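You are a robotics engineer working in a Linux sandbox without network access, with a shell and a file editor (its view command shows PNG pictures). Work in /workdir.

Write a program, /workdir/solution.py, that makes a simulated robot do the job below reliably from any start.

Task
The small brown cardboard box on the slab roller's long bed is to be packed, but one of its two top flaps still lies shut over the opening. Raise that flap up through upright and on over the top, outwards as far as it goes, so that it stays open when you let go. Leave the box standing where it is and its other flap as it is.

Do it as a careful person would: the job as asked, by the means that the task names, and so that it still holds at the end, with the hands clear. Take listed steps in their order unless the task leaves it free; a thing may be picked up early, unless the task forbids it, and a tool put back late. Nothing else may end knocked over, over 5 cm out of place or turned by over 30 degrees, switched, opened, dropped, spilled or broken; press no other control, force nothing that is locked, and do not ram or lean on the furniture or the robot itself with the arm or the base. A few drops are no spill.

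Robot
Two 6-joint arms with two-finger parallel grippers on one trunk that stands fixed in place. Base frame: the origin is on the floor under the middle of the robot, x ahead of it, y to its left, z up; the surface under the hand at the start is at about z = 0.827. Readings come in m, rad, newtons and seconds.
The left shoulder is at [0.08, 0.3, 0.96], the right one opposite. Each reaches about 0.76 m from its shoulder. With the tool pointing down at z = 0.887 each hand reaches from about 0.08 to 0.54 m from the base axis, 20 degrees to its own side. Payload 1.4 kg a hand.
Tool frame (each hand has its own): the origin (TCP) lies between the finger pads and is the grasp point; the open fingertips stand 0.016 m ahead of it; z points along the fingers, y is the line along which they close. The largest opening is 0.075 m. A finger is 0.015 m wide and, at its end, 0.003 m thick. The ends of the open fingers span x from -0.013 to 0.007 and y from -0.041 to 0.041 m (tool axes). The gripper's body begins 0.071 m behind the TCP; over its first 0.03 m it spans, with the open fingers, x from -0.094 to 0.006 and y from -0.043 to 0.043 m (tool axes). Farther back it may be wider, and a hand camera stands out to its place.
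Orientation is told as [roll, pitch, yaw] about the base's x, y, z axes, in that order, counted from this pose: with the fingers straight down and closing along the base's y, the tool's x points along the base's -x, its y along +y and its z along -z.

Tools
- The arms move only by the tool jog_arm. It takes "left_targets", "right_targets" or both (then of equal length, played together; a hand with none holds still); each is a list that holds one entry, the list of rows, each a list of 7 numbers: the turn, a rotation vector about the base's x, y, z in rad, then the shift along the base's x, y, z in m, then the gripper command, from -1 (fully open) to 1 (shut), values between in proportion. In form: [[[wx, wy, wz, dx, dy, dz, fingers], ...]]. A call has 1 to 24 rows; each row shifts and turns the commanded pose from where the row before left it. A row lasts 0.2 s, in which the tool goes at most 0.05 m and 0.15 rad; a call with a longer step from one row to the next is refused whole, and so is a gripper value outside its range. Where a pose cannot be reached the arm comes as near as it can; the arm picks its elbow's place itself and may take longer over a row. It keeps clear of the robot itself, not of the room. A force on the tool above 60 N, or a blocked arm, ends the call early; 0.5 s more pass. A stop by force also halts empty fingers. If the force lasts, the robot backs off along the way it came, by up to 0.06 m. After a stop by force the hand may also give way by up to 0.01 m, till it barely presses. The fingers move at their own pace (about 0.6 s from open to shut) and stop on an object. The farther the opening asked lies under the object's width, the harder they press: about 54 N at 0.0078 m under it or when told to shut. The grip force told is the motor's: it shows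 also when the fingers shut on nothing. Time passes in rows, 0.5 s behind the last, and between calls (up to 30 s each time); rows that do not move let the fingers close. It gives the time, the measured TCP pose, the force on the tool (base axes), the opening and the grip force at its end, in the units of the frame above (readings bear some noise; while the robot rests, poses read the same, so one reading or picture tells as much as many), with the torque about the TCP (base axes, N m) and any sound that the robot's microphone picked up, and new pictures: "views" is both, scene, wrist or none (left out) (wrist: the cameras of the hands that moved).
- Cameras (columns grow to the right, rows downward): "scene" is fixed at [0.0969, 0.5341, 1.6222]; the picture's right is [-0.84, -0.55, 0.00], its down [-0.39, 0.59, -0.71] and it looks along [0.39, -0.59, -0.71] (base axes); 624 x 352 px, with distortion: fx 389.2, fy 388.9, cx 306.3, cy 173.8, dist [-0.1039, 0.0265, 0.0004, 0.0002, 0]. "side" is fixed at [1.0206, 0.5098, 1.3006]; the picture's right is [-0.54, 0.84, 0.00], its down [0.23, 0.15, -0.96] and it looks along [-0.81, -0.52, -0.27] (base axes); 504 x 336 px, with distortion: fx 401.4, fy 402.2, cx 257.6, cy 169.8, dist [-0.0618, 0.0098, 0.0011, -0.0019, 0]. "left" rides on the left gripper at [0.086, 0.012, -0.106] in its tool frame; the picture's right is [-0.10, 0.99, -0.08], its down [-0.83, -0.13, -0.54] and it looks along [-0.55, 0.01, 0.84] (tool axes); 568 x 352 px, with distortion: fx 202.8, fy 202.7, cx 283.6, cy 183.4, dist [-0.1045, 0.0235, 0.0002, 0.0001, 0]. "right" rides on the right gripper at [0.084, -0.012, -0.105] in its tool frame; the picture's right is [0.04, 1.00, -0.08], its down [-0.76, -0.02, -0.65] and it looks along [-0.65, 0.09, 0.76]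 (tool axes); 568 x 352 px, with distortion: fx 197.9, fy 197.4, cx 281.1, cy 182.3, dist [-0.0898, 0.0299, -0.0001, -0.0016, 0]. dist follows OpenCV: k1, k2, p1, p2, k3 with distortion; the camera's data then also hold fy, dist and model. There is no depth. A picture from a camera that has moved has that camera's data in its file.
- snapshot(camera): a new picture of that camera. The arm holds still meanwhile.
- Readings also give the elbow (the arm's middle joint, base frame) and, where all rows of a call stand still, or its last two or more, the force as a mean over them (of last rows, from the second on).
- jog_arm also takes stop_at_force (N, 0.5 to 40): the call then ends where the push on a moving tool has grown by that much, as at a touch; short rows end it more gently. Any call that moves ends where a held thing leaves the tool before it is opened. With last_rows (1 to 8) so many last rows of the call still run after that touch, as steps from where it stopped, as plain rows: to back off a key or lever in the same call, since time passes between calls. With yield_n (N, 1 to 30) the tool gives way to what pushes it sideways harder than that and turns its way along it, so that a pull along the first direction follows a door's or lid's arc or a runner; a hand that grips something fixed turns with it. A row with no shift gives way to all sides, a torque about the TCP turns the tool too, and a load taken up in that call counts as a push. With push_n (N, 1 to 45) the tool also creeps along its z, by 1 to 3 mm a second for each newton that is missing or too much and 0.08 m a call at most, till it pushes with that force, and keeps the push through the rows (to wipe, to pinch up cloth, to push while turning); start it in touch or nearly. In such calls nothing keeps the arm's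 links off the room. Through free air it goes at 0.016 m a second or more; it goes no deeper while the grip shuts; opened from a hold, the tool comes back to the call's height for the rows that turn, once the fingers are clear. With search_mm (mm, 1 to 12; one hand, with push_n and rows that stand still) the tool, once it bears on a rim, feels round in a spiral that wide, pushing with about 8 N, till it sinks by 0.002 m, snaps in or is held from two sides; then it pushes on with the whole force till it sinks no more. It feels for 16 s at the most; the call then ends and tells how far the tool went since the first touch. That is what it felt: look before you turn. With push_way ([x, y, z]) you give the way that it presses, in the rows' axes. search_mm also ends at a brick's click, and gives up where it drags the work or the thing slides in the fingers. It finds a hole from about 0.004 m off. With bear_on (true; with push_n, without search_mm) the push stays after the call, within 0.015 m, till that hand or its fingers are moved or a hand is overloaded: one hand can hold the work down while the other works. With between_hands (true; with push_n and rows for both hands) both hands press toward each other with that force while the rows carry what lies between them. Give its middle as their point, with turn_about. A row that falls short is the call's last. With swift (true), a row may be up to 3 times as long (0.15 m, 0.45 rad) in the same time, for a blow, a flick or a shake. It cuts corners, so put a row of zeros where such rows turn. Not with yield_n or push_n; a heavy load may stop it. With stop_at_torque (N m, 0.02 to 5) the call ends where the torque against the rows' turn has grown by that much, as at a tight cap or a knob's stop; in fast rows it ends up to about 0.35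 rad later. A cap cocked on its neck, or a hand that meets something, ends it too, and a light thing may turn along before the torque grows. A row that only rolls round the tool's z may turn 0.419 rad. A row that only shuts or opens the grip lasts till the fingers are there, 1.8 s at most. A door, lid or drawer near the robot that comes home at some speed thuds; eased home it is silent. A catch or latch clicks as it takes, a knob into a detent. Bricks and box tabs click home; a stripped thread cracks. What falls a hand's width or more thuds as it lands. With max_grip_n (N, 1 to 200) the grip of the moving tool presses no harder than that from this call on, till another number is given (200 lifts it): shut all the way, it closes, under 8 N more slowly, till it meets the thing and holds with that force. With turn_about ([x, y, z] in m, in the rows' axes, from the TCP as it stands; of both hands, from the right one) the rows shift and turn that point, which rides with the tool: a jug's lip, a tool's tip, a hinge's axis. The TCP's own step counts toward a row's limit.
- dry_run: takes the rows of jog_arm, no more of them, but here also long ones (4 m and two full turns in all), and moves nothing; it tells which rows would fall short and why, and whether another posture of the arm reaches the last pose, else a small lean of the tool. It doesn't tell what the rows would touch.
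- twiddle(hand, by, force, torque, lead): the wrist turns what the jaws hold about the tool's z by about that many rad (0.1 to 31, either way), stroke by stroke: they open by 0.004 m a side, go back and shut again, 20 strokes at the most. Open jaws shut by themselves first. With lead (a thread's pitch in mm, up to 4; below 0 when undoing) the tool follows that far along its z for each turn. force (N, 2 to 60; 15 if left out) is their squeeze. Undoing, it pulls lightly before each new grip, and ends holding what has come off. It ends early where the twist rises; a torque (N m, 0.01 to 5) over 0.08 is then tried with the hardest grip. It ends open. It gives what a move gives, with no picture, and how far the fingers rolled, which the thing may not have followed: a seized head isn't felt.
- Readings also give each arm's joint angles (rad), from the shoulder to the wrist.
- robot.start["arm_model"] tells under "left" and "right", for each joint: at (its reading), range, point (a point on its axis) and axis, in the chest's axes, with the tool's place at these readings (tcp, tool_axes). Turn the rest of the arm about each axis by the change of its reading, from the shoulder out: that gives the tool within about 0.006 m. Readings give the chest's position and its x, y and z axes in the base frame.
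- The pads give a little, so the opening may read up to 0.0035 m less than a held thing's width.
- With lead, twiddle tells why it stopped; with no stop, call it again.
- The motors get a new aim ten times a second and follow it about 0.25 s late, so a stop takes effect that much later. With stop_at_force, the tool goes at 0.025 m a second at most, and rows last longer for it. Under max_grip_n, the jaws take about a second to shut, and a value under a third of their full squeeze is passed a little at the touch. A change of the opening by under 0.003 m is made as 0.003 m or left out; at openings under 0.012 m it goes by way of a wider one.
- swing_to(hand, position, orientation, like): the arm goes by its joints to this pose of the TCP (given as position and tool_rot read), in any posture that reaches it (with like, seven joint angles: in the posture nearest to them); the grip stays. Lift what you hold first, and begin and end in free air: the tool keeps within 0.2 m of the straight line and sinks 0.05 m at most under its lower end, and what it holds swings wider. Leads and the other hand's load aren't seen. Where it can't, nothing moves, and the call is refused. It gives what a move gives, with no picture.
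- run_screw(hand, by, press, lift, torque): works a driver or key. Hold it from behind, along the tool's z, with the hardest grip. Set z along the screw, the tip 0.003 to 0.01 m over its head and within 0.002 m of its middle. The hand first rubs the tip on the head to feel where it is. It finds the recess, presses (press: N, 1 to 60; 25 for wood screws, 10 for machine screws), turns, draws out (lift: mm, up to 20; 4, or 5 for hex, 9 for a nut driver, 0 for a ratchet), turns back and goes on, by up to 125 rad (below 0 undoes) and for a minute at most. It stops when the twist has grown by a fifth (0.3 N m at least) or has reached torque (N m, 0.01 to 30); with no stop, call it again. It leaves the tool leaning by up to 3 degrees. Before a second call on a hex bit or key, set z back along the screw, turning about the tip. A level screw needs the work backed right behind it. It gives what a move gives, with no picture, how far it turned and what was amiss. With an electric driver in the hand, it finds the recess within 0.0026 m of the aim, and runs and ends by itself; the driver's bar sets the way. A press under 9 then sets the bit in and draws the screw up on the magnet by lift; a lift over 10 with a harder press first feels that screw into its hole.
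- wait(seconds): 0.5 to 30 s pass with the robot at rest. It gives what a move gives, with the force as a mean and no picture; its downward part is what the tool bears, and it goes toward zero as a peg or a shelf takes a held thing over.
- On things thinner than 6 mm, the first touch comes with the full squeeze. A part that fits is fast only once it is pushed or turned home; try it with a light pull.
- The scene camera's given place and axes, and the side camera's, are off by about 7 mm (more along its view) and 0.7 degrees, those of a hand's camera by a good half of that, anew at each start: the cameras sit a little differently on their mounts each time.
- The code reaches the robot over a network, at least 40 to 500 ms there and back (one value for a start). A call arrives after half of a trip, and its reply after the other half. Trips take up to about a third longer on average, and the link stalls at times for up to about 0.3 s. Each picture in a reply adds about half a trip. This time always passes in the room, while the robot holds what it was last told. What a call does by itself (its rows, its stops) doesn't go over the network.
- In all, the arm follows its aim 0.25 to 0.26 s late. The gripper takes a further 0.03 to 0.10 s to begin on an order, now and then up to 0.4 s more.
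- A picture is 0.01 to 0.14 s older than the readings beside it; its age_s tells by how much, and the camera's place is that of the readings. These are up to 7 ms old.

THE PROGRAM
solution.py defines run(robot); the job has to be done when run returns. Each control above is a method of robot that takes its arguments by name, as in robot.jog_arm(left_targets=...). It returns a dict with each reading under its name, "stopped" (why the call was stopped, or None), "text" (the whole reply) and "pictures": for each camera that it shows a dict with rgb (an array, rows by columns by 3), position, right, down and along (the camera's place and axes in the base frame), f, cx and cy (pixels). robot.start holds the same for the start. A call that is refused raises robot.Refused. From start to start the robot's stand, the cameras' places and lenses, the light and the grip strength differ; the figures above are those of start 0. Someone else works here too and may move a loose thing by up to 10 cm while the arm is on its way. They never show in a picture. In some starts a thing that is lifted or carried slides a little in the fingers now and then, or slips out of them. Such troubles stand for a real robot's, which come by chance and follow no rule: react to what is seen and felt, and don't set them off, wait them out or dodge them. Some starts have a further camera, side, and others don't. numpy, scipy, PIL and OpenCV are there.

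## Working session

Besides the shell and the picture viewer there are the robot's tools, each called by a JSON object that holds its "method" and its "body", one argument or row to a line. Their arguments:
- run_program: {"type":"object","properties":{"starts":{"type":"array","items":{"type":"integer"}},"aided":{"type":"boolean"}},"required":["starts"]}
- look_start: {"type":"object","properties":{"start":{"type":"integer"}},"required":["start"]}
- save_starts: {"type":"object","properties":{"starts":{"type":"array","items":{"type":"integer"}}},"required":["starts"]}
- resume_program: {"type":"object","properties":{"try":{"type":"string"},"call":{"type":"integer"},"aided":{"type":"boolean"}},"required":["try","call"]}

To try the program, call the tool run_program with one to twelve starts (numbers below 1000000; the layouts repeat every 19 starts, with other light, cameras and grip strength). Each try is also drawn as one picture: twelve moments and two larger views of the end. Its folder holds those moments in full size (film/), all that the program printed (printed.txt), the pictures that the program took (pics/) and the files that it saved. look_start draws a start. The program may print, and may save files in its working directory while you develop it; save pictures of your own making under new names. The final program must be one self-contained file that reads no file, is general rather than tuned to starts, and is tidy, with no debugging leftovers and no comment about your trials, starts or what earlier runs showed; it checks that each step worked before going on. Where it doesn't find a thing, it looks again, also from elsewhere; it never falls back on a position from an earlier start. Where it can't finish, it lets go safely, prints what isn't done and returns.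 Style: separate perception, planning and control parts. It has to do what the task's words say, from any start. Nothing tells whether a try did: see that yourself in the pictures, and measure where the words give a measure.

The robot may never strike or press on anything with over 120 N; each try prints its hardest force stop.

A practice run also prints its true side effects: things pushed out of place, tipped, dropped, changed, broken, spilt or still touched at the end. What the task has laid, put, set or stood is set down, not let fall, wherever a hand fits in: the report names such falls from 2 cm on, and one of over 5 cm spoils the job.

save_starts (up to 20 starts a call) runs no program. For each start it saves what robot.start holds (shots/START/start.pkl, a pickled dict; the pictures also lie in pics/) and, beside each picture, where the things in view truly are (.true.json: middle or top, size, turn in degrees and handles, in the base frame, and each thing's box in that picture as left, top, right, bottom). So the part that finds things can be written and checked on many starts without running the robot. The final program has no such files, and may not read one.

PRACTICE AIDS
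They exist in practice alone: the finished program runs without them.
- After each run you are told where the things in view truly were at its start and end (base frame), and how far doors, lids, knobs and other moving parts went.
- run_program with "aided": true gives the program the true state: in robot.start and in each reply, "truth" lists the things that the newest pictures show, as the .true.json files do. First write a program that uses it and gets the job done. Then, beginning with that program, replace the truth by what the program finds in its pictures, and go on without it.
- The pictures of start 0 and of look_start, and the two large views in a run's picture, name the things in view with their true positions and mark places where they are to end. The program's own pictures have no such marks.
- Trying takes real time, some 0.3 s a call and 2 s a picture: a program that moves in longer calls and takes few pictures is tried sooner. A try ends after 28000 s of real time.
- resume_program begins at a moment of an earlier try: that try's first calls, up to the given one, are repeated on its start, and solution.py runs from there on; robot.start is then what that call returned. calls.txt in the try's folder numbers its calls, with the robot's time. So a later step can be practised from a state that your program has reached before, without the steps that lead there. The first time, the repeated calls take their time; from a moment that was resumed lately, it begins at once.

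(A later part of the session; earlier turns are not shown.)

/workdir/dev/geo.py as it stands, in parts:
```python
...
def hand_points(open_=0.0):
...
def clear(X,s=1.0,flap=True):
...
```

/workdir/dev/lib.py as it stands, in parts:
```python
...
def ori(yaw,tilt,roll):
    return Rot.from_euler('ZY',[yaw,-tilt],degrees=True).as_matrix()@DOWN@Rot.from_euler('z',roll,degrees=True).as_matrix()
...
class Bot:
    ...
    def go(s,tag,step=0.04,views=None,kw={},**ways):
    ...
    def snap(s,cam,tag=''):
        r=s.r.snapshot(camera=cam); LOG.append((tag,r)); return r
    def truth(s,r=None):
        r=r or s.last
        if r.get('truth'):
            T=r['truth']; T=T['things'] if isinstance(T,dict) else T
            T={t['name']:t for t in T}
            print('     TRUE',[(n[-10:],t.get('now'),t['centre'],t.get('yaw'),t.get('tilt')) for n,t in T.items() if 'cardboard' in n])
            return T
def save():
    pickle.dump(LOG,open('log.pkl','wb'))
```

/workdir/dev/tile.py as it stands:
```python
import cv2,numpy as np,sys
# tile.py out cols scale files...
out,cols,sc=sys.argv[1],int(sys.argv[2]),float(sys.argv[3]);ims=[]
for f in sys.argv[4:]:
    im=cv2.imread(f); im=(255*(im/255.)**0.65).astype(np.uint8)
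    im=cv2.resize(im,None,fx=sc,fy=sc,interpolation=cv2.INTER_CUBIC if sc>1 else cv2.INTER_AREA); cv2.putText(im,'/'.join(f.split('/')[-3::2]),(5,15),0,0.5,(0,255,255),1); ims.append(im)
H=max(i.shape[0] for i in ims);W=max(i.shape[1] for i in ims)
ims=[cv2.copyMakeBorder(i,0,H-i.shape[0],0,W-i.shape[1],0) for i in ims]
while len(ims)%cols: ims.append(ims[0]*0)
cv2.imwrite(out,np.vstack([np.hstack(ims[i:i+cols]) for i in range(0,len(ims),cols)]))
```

```bash
cd /workdir; cat > dev/geo2.py <<'E'
from geo import *
from scipy.optimize import minimize
import sys
s=0.95;F=0.071*s
tip=np.array([0,0,0.016])
def best(P,R):
    X=(P-tip)@R.T
    tips=X[P[:,2]>0.015]; t=tips[np.argmin(tips[:,2])]; X=X-t
    def f(G):
        Y=X[None]+G[:,None]
        c=clear(Y,s)
        oh=np.where(Y[...,2]<-0.003,Y[...,1]+F,-1)[:,P[:,2]>-0.06].max(1)
        return np.minimum(c,oh)
    G=np.array([(u,-F+0.008,w) for u in np.arange(-0.05,0.051,0.01) for w in np.arange(-0.09,-0.009,0.008)])
    c=f(G);g=G[c.argmax()]
    G=g+np.array(list(itertools.product((-0.005,0,0.005),(-0.004,-0.002,0,0.002,0.004,0.007),(-0.004,0,0.004))))
    c=f(G);return c.max(),G[c.argmax()]
if __name__=='__main__':
  op=float(sys.argv[1]);P=hand_points(op)
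  print('open',op)
  for tilt in (35,45,55,65,75,85):
    for yaw in (30,45,60,75):
        out=[]
        for roll in (-120,-90,-60,0,30,45,60,75,90,105,120):
            c,g=best(P,ori(yaw,tilt,roll))
            out.append('%4d:%3.0f'%(roll,c*1e3))
        print(tilt,yaw,' '.join(out))
E
python dev/geo2.py 0 > /tmp/a & python dev/geo2.py 0.0375 > /tmp/b; wait; cat /tmp/a /tmp/b
```

```text
open 0.0
35 30 -120: -1  -90: -0  -60: -1    0: -1   30: -1   45: -1   60: -0   75:  0   90:  0  105: -1  120:  0
35 45 -120: -0  -90: -0  -60: -1    0: -0   30: -1   45:  1   60:  1   75:  1   90:  2  105:  0  120: -1
35 60 -120:  0  -90: -0  -60: -1    0: -0   30: -1   45:  0   60:  7   75:  5   90:  1  105: -0  120: -1
35 75 -120:  4  -90:  1  -60: -1    0: -0   30: -1   45:  0   60:  1   75: 11   90:  4  105:  0  120: -1
45 30 -120: -1  -90: -0  -60: -1    0: -1   30: -1   45:  1   60:  1   75:  1   90:  1  105: -1  120: -1
45 45 -120: -0  -90:  0  -60: -0    0: -0   30:  0   45:  7   60:  6   75:  2   90:  2  105:  0  120: -1
45 60 -120:  3  -90: -1  -60: -1    0: -0   30:  0   45:  7   60: 10   75:  7   90:  3  105: -0  120: -1
45 75 -120:  2  -90:  1  -60: -0    0:  1   30: -0   45:  1   60:  7   75:  9   90:  4  105: -0  120: -1
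55 30 -120: -1  -90: -1  -60: -1    0: -1   30:  1   45:  1   60:  1   75: -1   90: -1  105: -1  120: -1
55 45 -120:  1  -90: -0  -60: -1    0: -0   30:  5   45: 10   60:  7   75:  2   90: -0  105: -1  120: -1
55 60 -120: -0  -90:  0  -60: -1    0: -0   30:  3   45:  5   60:  7   75:  6   90:  1  105: -1  120: -1
55 75 -120:  0  -90: -0  -60:  1    0: -0   30:  1   45:  2   60:  4   75:  8   90:  2  105: -0  120: -0
65 30 -120: -0  -90: -1  -60: -1    0: -1   30:  1   45:  6   60:  3   75: -0   90: -1  105: -1  120: -1
65 45 -120: -0  -90: -1  -60: -1    0:  0   30:  6   45:  6   60:  6   75:  1   90: -0  105: -1  120: -1
65 60 -120: -0  -90: -0  -60: -0    0: -0   30: -1   45:  1   60:  1   75: -1   90: -0  105: -1  120: -1
65 75 -120: -0  -90: -1  -60:  2    0:  2   30:  1   45:  2   60:  0   75:  2   90: -1  105: -1  120: -1
75 30 -120: -1  -90: -1  -60: -1    0: -0   30:  4   45:  5   60:  1   75: -0   90: -1  105: -1  120: -1
75 45 -120: -1  -90: -0  -60: -1    0: -0   30:  2   45:  2   60:  1   75:  0   90: -1  105: -1  120: -1
75 60 -120: -1  -90: -1  -60:  0    0: -0   30:  1   45:  1   60: -0   75: -0   90: -0  105: -1  120: -1
75 75 -120: -1  -90: -1  -60:  3    0: -0   30: -0   45:  0   60:  0   75: -1   90: -1  105: -1  120: -0
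85 30 -120: -1  -90: -1  -60: -1    0: -1   30: -0   45:  1   60: -1   75: -0   90: -1  105: -1  120: -1
85 45 -120: -1  -90: -1  -60: -1    0:  0   30: -0   45: -1   60: -0   75: -1   90: -1  105: -1  120: -1
85 60 -120: -1  -90: -0  -60: -1    0: -1   30: -0   45: -0   60: -1   75: -0   90: -1  105: -1  120: -1
85 75 -120: -1  -90: -1  -60: -1    0: -1   30: -1   45: -1   60: -1   75: -1   90: -1  105: -1  120: -1
open 0.0375
35 30 -120: -0  -90: -0  -60: -1    0:  1   30:  3   45:  3   60:  4   75: 10   90:  3  105:  1  120:  1
35 45 -120:  0  -90:  0  -60: -1    0:  1   30:  1   45:  4   60:  6   75:  6   90:  9  105:  4  120:  1
35 60 -120:  6  -90:  1  -60: -1    0: -0   30:  0   45:  2   60:  6   75:  7   90:  7  105:  3  120:  2
35 75 -120:  5  -90:  3  -60:  0    0:  1   30:  0   45:  1   60:  4   75:  8   90:  8  105:  5  120:  1
45 30 -120: -0  -90:  0  -60: -1    0: -0   30:  3   45:  6   60:  7   75: 10   90:  4  105:  3  120:  0
45 45 -120:  1  -90: -0  -60: -0    0: -0   30:  1   45:  6   60: 10   75: 11   90:  7  105:  2  120: -0
45 60 -120:  6  -90:  6  -60: -0    0:  2   30:  1   45:  3   60:  9   75: 12   90: 10  105:  6  120: -0
45 75 -120: 10  -90: 10  -60:  2    0:  2   30:  5   45:  5   60:  8   75: 12   90: 14  105: 11  120:  4
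55 30 -120:  1  -90:  1  -60: -1    0:  1   30:  4   45:  9   60: 11   75: 10   90:  2  105:  0  120: -1
55 45 -120:  2  -90:  1  -60: -1    0: -0   30:  1   45:  8   60: 14   75: 13   90:  6  105: -1  120: -1
55 60 -120:  3  -90:  6  -60:  1    0:  1   30:  4   45:  8   60: 13   75: 17   90:  8  105:  1  120: -1
55 75 -120:  8  -90:  8  -60: 11    0:  1   30:  7   45:  9   60: 11   75: 16   90: 17  105:  8  120:  0
65 30 -120:  0  -90:  0  -60: -1    0: -0   30:  5   45: 11   60: 12   75:  9   90:  5  105: -1  120: -1
65 45 -120:  2  -90:  0  -60: -1    0: -0   30:  4   45: 10   60: 13   75: 11   90:  1  105: -1  120: -1
65 60 -120:  1  -90:  3  -60:  5    0:  2   30:  5   45: 10   60: 12   75: 13   90:  8  105:  0  120: -1
65 75 -120:  3  -90:  7  -60: 13    0:  2   30:  9   45: 11   60: 16   75: 14   90: 15  105:  5  120:  0
75 30 -120:  0  -90: -0  -60: -1    0: -0   30:  5   45: 11   60: 14   75:  7   90: -0  105:  0  120: -0
75 45 -120:  1  -90:  0  -60: -0    0: -0   30:  6   45: 13   60: 14   75:  7   90:  1  105: -1  120: -1
75 60 -120: -0  -90:  3  -60:  8    0: -0   30:  5   45: 12   60: 16   75:  8   90:  1  105: -1  120: -1
75 75 -120:  4  -90:  7  -60: 11    0: -0   30:  6   45:  8   60: 11   75: 11   90:  8  105: -1  120: -0
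85 30 -120: -1  -90: -0  -60: -0    0: -1   30:  2   45: 10   60: 10   75:  2   90: -0  105: -1  120: -1
85 45 -120:  0  -90: -1  -60: -1    0: -1   30:  6   45: 10   60:  9   75:  0   90: -1  105: -1  120: -0
85 60 -120: -0  -90: -0  -60:  4    0: -0   30:  4   45:  8   60:  7   75:  2   90: -0  105: -0  120: -1
85 75 -120: -0  -90: -1  -60:  6    0:  1   30:  3   45:  2   60:  2   75:  3   90: -0  105: -0  120: -0
```

```bash
cd /workdir; python - <<'E'
s=open('dev/lib.py').read()
s=s.replace("""            print('     TRUE',[(n[-10:],t.get('now'),t['centre'],t.get('yaw'),t.get('tilt')) for n,t in T.items() if 'cardboard' in n])""",
"""            if r['pictures']: print('     TRUE',[t['now'] if 'now' in t else (t['centre'],t.get('yaw'),t.get('tilt')) for n,t in sorted(T.items()) if 'cardboard' in n])""")
open('dev/lib.py','w').write(s)
E
cat > dev/e2.py <<'E'
def frame(T):
    f=T['cardboard box right flap'];o=np.array(f['pivot']);v=o-np.array(T['cardboard box left flap']['pivot']);L=np.linalg.norm(v);v/=L
    u=-np.array(f['axis']);u-=v*(u@v);u/=np.linalg.norm(u)
    return o,np.array([u,v,np.cross(u,v)]).T,L/0.185
def run(robot):
    b=Bot(robot)
    T=b.truth();o,B,s=frame(T);F=0.071*s
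    up={h:[(b.cmd[h][0]+[-0.02,0,0.09],b.cmd[h][1]),((0.36,b.cmd[h][0][1],1.15),ori(0,45,0))] for h in b.cmd}
    r=b.go('up',**up)
    R=B@ori(50,62,62)
    tip=np.array([0,0.039*-np.sign(R[2,1]),0.016]);print(tip)
    def at(u,v,w): return (o+B@[u,v,w]-R@tip,R)
    r=b.go('look',views='both',left=[((0.44,0.22,1.2),ori(-30,55,-80))],right=[at(0,-F-0.05,0.09)])
    T=b.truth();o,B,s=frame(T)
    r=b.go('pre',views='both',right=[at(0.01,-F-0.03,0.02)])
    r=b.go('in',step=0.01,views='both',right=[at(0.01,-F-0.02,-0.012),at(0.01,-F+0.018,-0.025)])
    def arc(a,r): a=np.radians(a);return at(0.01,r*np.sin(a),r*np.cos(a))
    for a in (-70,-40,-10,20,45):
        r=b.go('arc%d'%a,step=0.01,views='both',right=[arc(a-15,0.05),arc(a,0.05)])
    r=b.go('away',step=0.01,views='both',right=[at(0,-0.03,0.08)])
    robot.wait(seconds=5)
    b.truth(b.snap('left'))
    save()
E
cat dev/lib.py dev/e2.py > solution.py
```

```text
(no output)
```

{"method": "run_program", "body": {
  "starts": [2],
  "aided": true
}}

```text
start 2: the program ran to its end; ended at 27 s after 12 calls; force stops 0; side effects: none; picture: runs/004_start2/film.png
truly, at the start (base frame, m): cardboard box right flap middle [0.597, -0.023, 1.025], turned to -88.0 degrees (shut -88.0, open 165.0); cardboard box left flap middle [0.574, -0.187, 0.987], turned to 150.5 degrees (shut -88.0, open 165.0); small cardboard box middle [0.585, -0.078, 0.928], turned 83.0 degrees; hardboard shim middle [0.785, -0.437, 0.825], turned 85.0 degrees; slab roller crank middle [0.767, -0.503, 0.885], turned to -0.0 degrees (shut 0.0, open 1260.0); slab roller carriage middle [0.758, -0.523, 0.791], slid to -0.0 (shut 0.0, open 1.1)
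truly, at the end (base frame, m): cardboard box right flap middle [0.604, 0.019, 1.057], turned to 13.5 degrees (shut -88.0, open 165.0); cardboard box left flap middle [0.574, -0.187, 0.988], turned to 150.5 degrees (shut -88.0, open 165.0); small cardboard box middle [0.585, -0.077, 0.928], turned 83.0 degrees; slab roller mat middle [0.834, 0.136, 0.828], its own corners [[1.099, -0.404, 0.829], [1.185, 0.62, 0.833], [0.577, 0.676, 0.829], [0.491, -0.348, 0.83]], 100% lying open
truly, parts that move: cardboard box right flap turns from -88 (shut) to 165 (open) degrees: -88 at the start, -88 to 13.5 on the way, 13.5 at the end; cardboard box left flap turns from -88 (shut) to 165 (open) degrees: 150.5 at the start, 150.5 to 150.5 on the way, 150.5 at the end; slab roller crank turns from 0 (shut) to 1260 (open) degrees: -0 at the start, -0 to -0 on the way, -0 at the end; slab roller carriage slides from 0 (shut) to 1100 (open) mm: -0 at the start, -0 to -0 on the way, -0 at the end
     TRUE [150.5, -88.0, ([0.585, -0.078, 0.928], 83.0, 3)]
up left t 2.7 p [0.3595 0.3001 1.1496] err [-0.0005  0.     -0.0004] rot [ 0.   0.6 -0.2] F [-0.3, -0.5, -0.4]
up right t 2.7 p [ 0.3595 -0.2999  1.1443] err [-0.0005 -0.0002 -0.0057] rot [-0.   0.9  0.1] F [-2.1, -0.9, -4.5]
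[ 0.    -0.039  0.016]
look left t 5.3 p [0.437  0.2202 1.2026] err [-0.003   0.0002  0.0026] rot [ 0.5 -0.2 -0.2] F [-1.0, 0.6, -2.1]
look right t 5.3 p [ 0.5797 -0.0964  1.1487] err [-0.0015 -0.0035 -0.0037] rot [-0.4  0.4 -0.3] F [0.4, 0.2, 0.6]
     TRUE [150.5, -88.0, ([0.585, -0.078, 0.928], 83.0, 3)]
     TRUE [150.5, -88.0, ([0.585, -0.078, 0.928], 83.0, 3)]
pre right t 6.8 p [ 0.5926 -0.0752  1.0745] err [ 0.0024 -0.0013 -0.0075] rot [-0.   0.7  0.3] F [3.4, -0.5, 0.9]
     TRUE [150.5, -88.0, ([0.585, -0.078, 0.928], 83.0, 3)]
in right t 9.6 p [ 0.5907 -0.0291  1.0355] err [-0.0034 -0.0031 -0.0015] rot [-0.3  0.5  0.2] F [-5.3, -3.1, -2.7]
     TRUE [150.5, -87.9, ([0.586, -0.075, 0.93], 83.0, 3)]
arc-70 right t 11.7 p [ 0.5947 -0.0247  1.0786] err [-0.002  -0.0023 -0.0005] rot [ 0.  -0.1  0.3] F [-7.4, -3.2, -3.4]
     TRUE [150.5, -50.5, ([0.586, -0.077, 0.929], 83.0, 3)]
arc-40 right t 13.5 p [ 0.5986 -0.0103  1.1014] err [-0.0011 -0.0025  0.0011] rot [ 0.  -0.3  0.2] F [-8.2, -2.8, -4.6]
     TRUE [150.5, -26.1, ([0.586, -0.077, 0.929], 83.0, 3)]
arc-10 right t 15.3 p [0.6035 0.013  1.1146] err [ 0.0003 -0.0024  0.0034] rot [ 0.1 -0.7  0.1] F [-5.7, -2.7, -1.0]
     TRUE [150.5, -5.2, ([0.586, -0.074, 0.931], 83.0, 3)]
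right hand out of reach, approached as far as the arm can row 1 (row 1: the arm is stretched; short by 0.005 m and 0.0 rad)
arc20 right t 16.5 p [0.6029 0.0139 1.1135] err [-0.0035 -0.0271  0.0046] rot [ 0.  -0.6  0.2] F [0.0, -1.4, 0.7]
     TRUE [150.5, -4.8, ([0.586, -0.074, 0.931], 83.0, 3)]
arc45 right t 18.1 p [0.6025 0.0317 1.104 ] err [-0.0057 -0.0275  0.0067] rot [ 0.  -0.6  0. ] F [0.9, -0.4, 1.7]
     TRUE [150.5, 13.3, ([0.586, -0.074, 0.931], 83.0, 4)]
away right t 20.7 p [ 0.5926 -0.0258  1.135 ] err [ 0.0005 -0.0211 -0.0074] rot [ 0.1  0.4 -0.3] F [2.1, 1.3, -0.7]
     TRUE [150.5, 13.5, ([0.585, -0.077, 0.928], 83.0, 3)]
     TRUE [150.5, 13.5, ([0.585, -0.077, 0.928], 83.0, 3)]
```

```bash
cd /workdir; P=runs/004_start2/pics; python dev/tile.py m.png 3 0.9 $P/002_{left,right,scene}.png $P/004_{left,right,scene}.png $P/007_{left,right,scene}.png
```

```text
[ WARN:0@0.037] global loadsave.cpp:275 findDecoder imread_('runs/004_start2/pics/004_left.png'): can't open/read file: check file path/integrity
Traceback (most recent call last):
  File "/workdir/dev/tile.py", line 5, in <module>
    im=cv2.imread(f); im=(255*(im/255.)**0.65).astype(np.uint8)
                               ~~^~~~~
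TypeError: unsupported operand type(s) for /: 'NoneType' and 'float'
```

View /workdir/m.png

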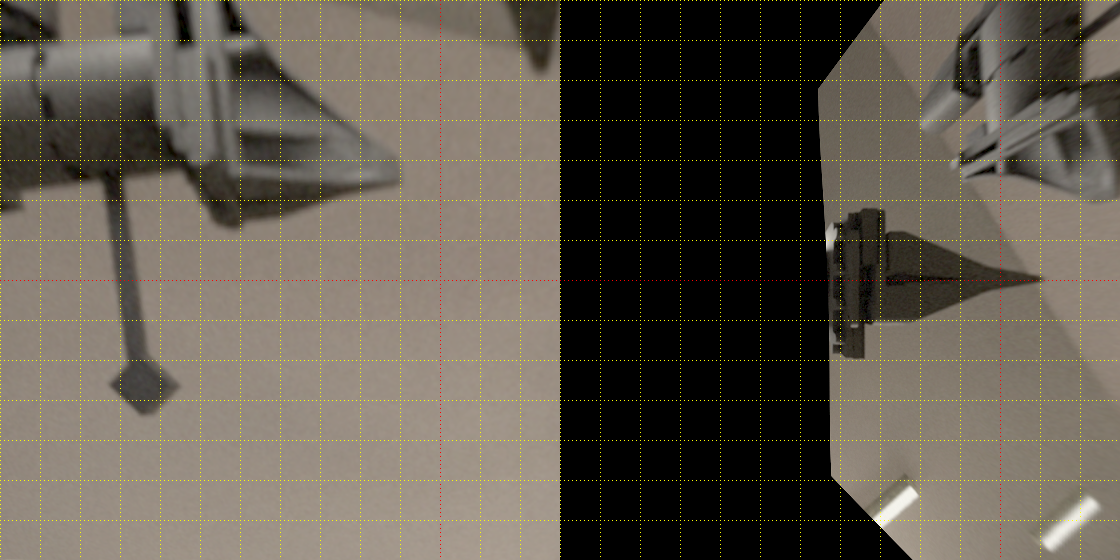

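```bash
cd /workdir; sed -i 's/^for f in sys.argv\[4:\]:/import os\nif os.path.exists(out): os.remove(out)\nfor f in filter(os.path.exists,sys.argv[4:]):/' dev/tile.py; P=runs/004_start2/pics; python dev/tile.py m.png 3 0.85 $P/002_{left,right}.png $P/003_right.png $P/004_{right,scene}.png $P/007_{right,scene}.png $P/009_{right,scene}.png
```

```text
(no output)
```

View /workdir/m.png

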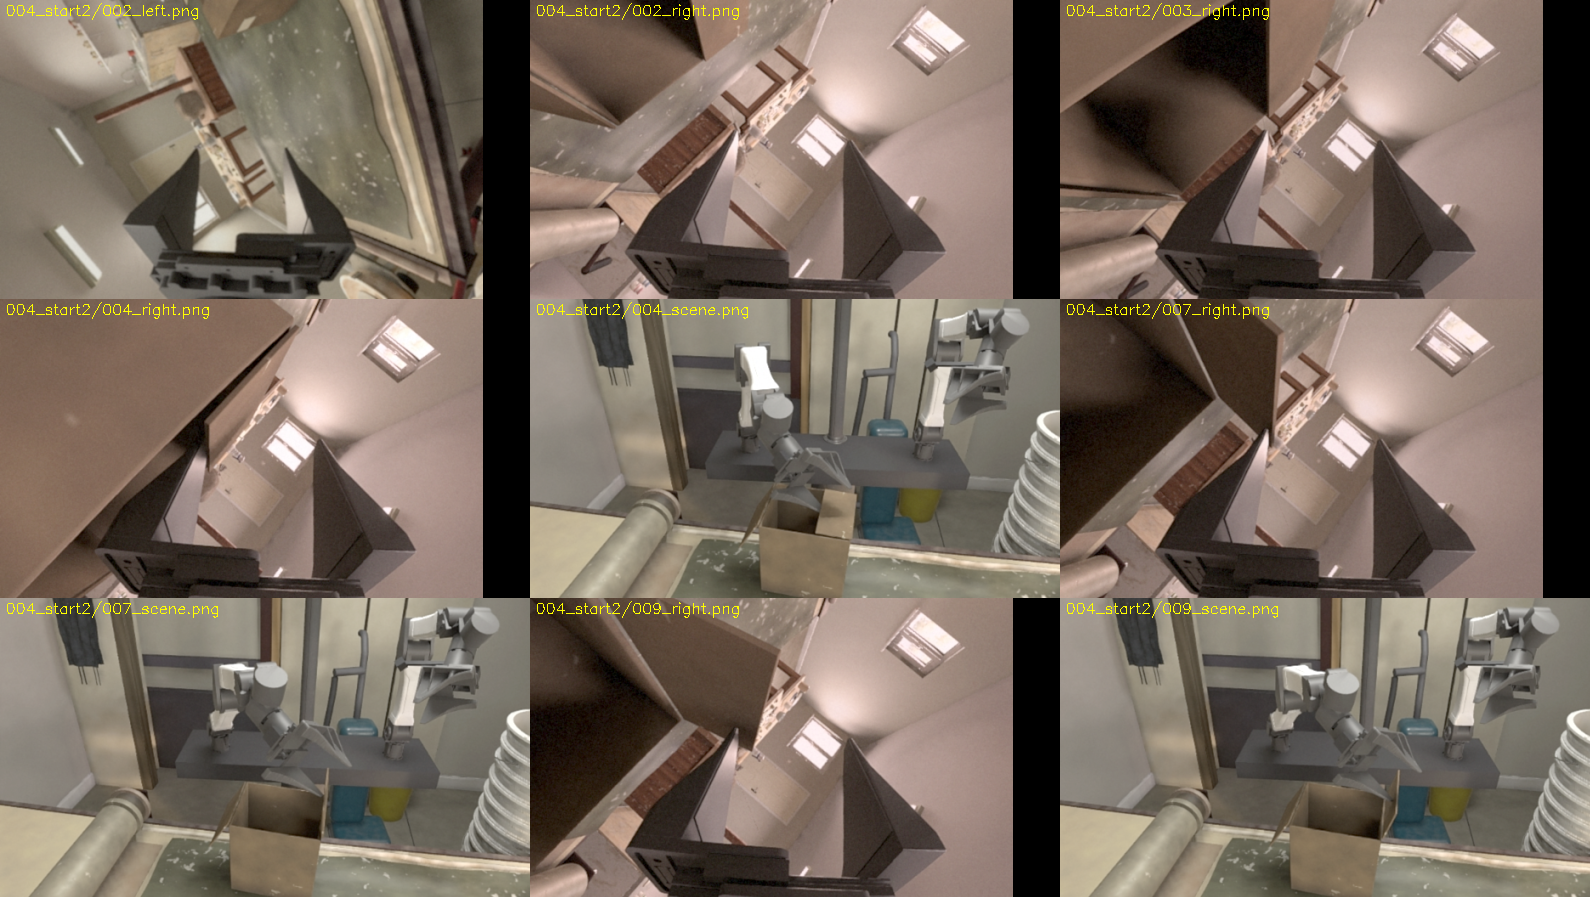

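{"method": "save_starts", "body": {
  "starts": [120,221,322,423,524,625,726,827,928,1029,11130,21231,31332,41433,51534,61635,171736,281837,391938,902039]
}}

```text
shots/120: start.pkl, pics/000_scene.true.json, pics/000_right.true.json, pics/000_left.true.json, pics/000_side.true.json
shots/221: start.pkl, pics/000_scene.true.json, pics/000_right.true.json, pics/000_left.true.json, pics/000_side.true.json
shots/322: start.pkl, pics/000_scene.true.json, pics/000_right.true.json, pics/000_left.true.json, pics/000_side.true.json
shots/423: start.pkl, pics/000_scene.true.json, pics/000_right.true.json, pics/000_left.true.json, pics/000_side.true.json
shots/524: start.pkl, pics/000_scene.true.json, pics/000_right.true.json, pics/000_left.true.json, pics/000_side.true.json
shots/625: start.pkl, pics/000_scene.true.json, pics/000_right.true.json, pics/000_left.true.json, pics/000_side.true.json
shots/726: start.pkl, pics/000_scene.true.json, pics/000_right.true.json, pics/000_left.true.json, pics/000_side.true.json
shots/827: start.pkl, pics/000_scene.true.json, pics/000_right.true.json, pics/000_left.true.json, pics/000_side.true.json
shots/928: start.pkl, pics/000_scene.true.json, pics/000_right.true.json, pics/000_left.true.json, pics/000_side.true.json
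shots/1029: start.pkl, pics/000_scene.true.json, pics/000_right.true.json, pics/000_left.true.json, pics/000_side.true.json
shots/11130: start.pkl, pics/000_scene.true.json, pics/000_right.true.json, pics/000_left.true.json, pics/000_side.true.json
shots/21231: start.pkl, pics/000_scene.true.json, pics/000_right.true.json, pics/000_left.true.json, pics/000_side.true.json
shots/31332: start.pkl, pics/000_scene.true.json, pics/000_right.true.json, pics/000_left.true.json, pics/000_side.true.json
shots/41433: start.pkl, pics/000_scene.true.json, pics/000_right.true.json, pics/000_left.true.json, pics/000_side.true.json
shots/51534: start.pkl, pics/000_scene.true.json, pics/000_right.true.json, pics/000_left.true.json, pics/000_side.true.json
shots/61635: start.pkl, pics/000_scene.true.json, pics/000_right.true.json, pics/000_left.true.json, pics/000_side.true.json
shots/171736: start.pkl, pics/000_scene.true.json, pics/000_right.true.json, pics/000_left.true.json, pics/000_side.true.json
shots/281837: start.pkl, pics/000_scene.true.json, pics/000_right.true.json, pics/000_left.true.json, pics/000_side.true.json
shots/391938: start.pkl, pics/000_scene.true.json, pics/000_right.true.json, pics/000_left.true.json, pics/000_side.true.json
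shots/902039: start.pkl, pics/000_scene.true.json, pics/000_right.true.json, pics/000_left.true.json, pics/000_side.true.json
```

```bash
cd /workdir; cat > dev/summ.py <<'E'
import json,glob,sys,pickle,os,numpy as np
np.set_printoptions(precision=4,suppress=True,linewidth=200)
A=[]
for s in sorted(int(x) for x in os.listdir('shots')):
    T={}
    for f in glob.glob(f'shots/{s}/pics/*.true.json'):
        for t in json.load(open(f))['things']: T[t['name']]=t
    d=pickle.load(open(f'shots/{s}/start.pkl','rb'))
    b,l,r=T['small cardboard box'],T['cardboard box left flap'],T['cardboard box right flap']
    if s>19: print(s,s%19,'side' in d['pictures'],b['centre'],b['size'],b['yaw'],l['now'],r['now'],d['pictures']['scene']['position'],d['pictures']['right']['rgb'].shape)
    lp,rp=np.array(l['pivot']),np.array(r['pivot'])
    A.append(b['size']+[np.linalg.norm(lp-rp),np.linalg.norm((lp+rp)/2-b['centre']),2*np.linalg.norm(rp-r['centre']),2*np.linalg.norm(lp-l['centre']),b['centre'][2]-b['size'][2]/2,r['axis'][2]])
A=np.array(A);s=A[:,0]/0.182
print((A[:,:7]/s[:,None]).mean(0),(A[:,:7]/s[:,None]).std(0),A[:,7:].mean(0),A[:,7:].std(0),s.mean(),s.std())
E
python dev/summ.py
```

```text
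120 6 True [0.522, -0.02, 0.923] [0.172, 0.139, 0.185] 92.0 150.4 -88.0 [-0.024   0.7213  1.884 ] (352, 568, 3)
221 12 True [0.563, -0.031, 0.928] [0.18, 0.146, 0.194] 89.0 150.5 -88.0 [0.1644 0.4934 1.6798] (352, 568, 3)
322 18 True [0.548, 0.001, 0.943] [0.181, 0.147, 0.196] 92.0 150.5 -88.0 [0.0227 0.6271 2.0029] (352, 568, 3)
423 5 True [0.565, -0.006, 0.929] [0.175, 0.142, 0.189] 93.0 150.5 -88.0 [0.0732 0.5732 1.5413] (352, 568, 3)
524 11 True [0.494, -0.149, 0.937] [0.195, 0.158, 0.211] 82.0 151.0 -88.0 [-0.3529 -0.6294  1.8725] (352, 568, 3)
625 17 True [0.541, -0.097, 0.935] [0.178, 0.144, 0.192] 86.0 150.5 -88.0 [ 0.1757 -0.5209  1.6746] (352, 568, 3)
726 4 True [0.505, -0.133, 0.94] [0.193, 0.157, 0.209] 86.0 150.7 -88.0 [0.0981 0.6275 1.5511] (352, 568, 3)
827 10 True [0.498, -0.112, 0.945] [0.194, 0.158, 0.21] 83.0 150.8 -88.0 [0.199  0.6679 1.5467] (352, 568, 3)
928 16 True [0.554, -0.09, 0.934] [0.195, 0.158, 0.211] 84.0 151.0 -88.0 [0.1502 0.4721 1.7042] (352, 568, 3)
1029 3 True [0.499, -0.118, 0.941] [0.176, 0.142, 0.19] 81.0 150.5 -88.0 [0.9292 0.8324 1.7131] (352, 568, 3)
11130 15 True [0.569, 0.018, 0.935] [0.184, 0.149, 0.198] 93.0 150.6 -88.0 [0.2211 0.4527 1.7488] (352, 568, 3)
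21231 8 True [0.53, -0.134, 0.942] [0.196, 0.159, 0.212] 82.0 151.3 -88.0 [ 0.0893 -0.5296  1.6617] (352, 568, 3)
31332 1 True [0.535, 0.012, 0.937] [0.195, 0.158, 0.211] 93.0 151.0 -88.0 [0.7049 0.416  1.7495] (352, 568, 3)
41433 13 True [0.561, -0.083, 0.944] [0.197, 0.16, 0.213] 84.0 151.4 -88.0 [ 0.0503 -0.6646  1.9958] (352, 568, 3)
51534 6 True [0.522, -0.02, 0.923] [0.172, 0.139, 0.185] 92.0 150.4 -88.0 [-0.099  -0.7914  1.7717] (352, 568, 3)
61635 18 True [0.548, 0.001, 0.943] [0.181, 0.147, 0.196] 92.0 150.5 -88.0 [-0.2858  0.6224  1.7849] (352, 568, 3)
171736 14 True [0.562, -0.106, 0.927] [0.182, 0.147, 0.196] 85.0 150.5 -88.0 [0.1274 0.5982 1.5399] (352, 568, 3)
281837 10 True [0.498, -0.112, 0.945] [0.194, 0.158, 0.21] 83.0 150.8 -88.0 [-0.2498 -0.6955  1.7988] (352, 568, 3)
391938 6 True [0.522, -0.02, 0.923] [0.172, 0.139, 0.185] 92.0 150.4 -88.0 [ 0.8359 -0.1967  1.7419] (352, 568, 3)
902039 14 True [0.562, -0.106, 0.927] [0.182, 0.147, 0.196] 85.0 150.5 -88.0 [-0.0218  0.5043  1.5233] (352, 568, 3)
[0.182  0.1475 0.1966 0.1858 0.1003 0.0707 0.0884] [0.     0.0004 0.0005 0.0007 0.0004 0.0008 0.0006] [0.8358 0.045 ] [0.0053 0.005 ] 1.013598901098901 0.047710337086881396
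```

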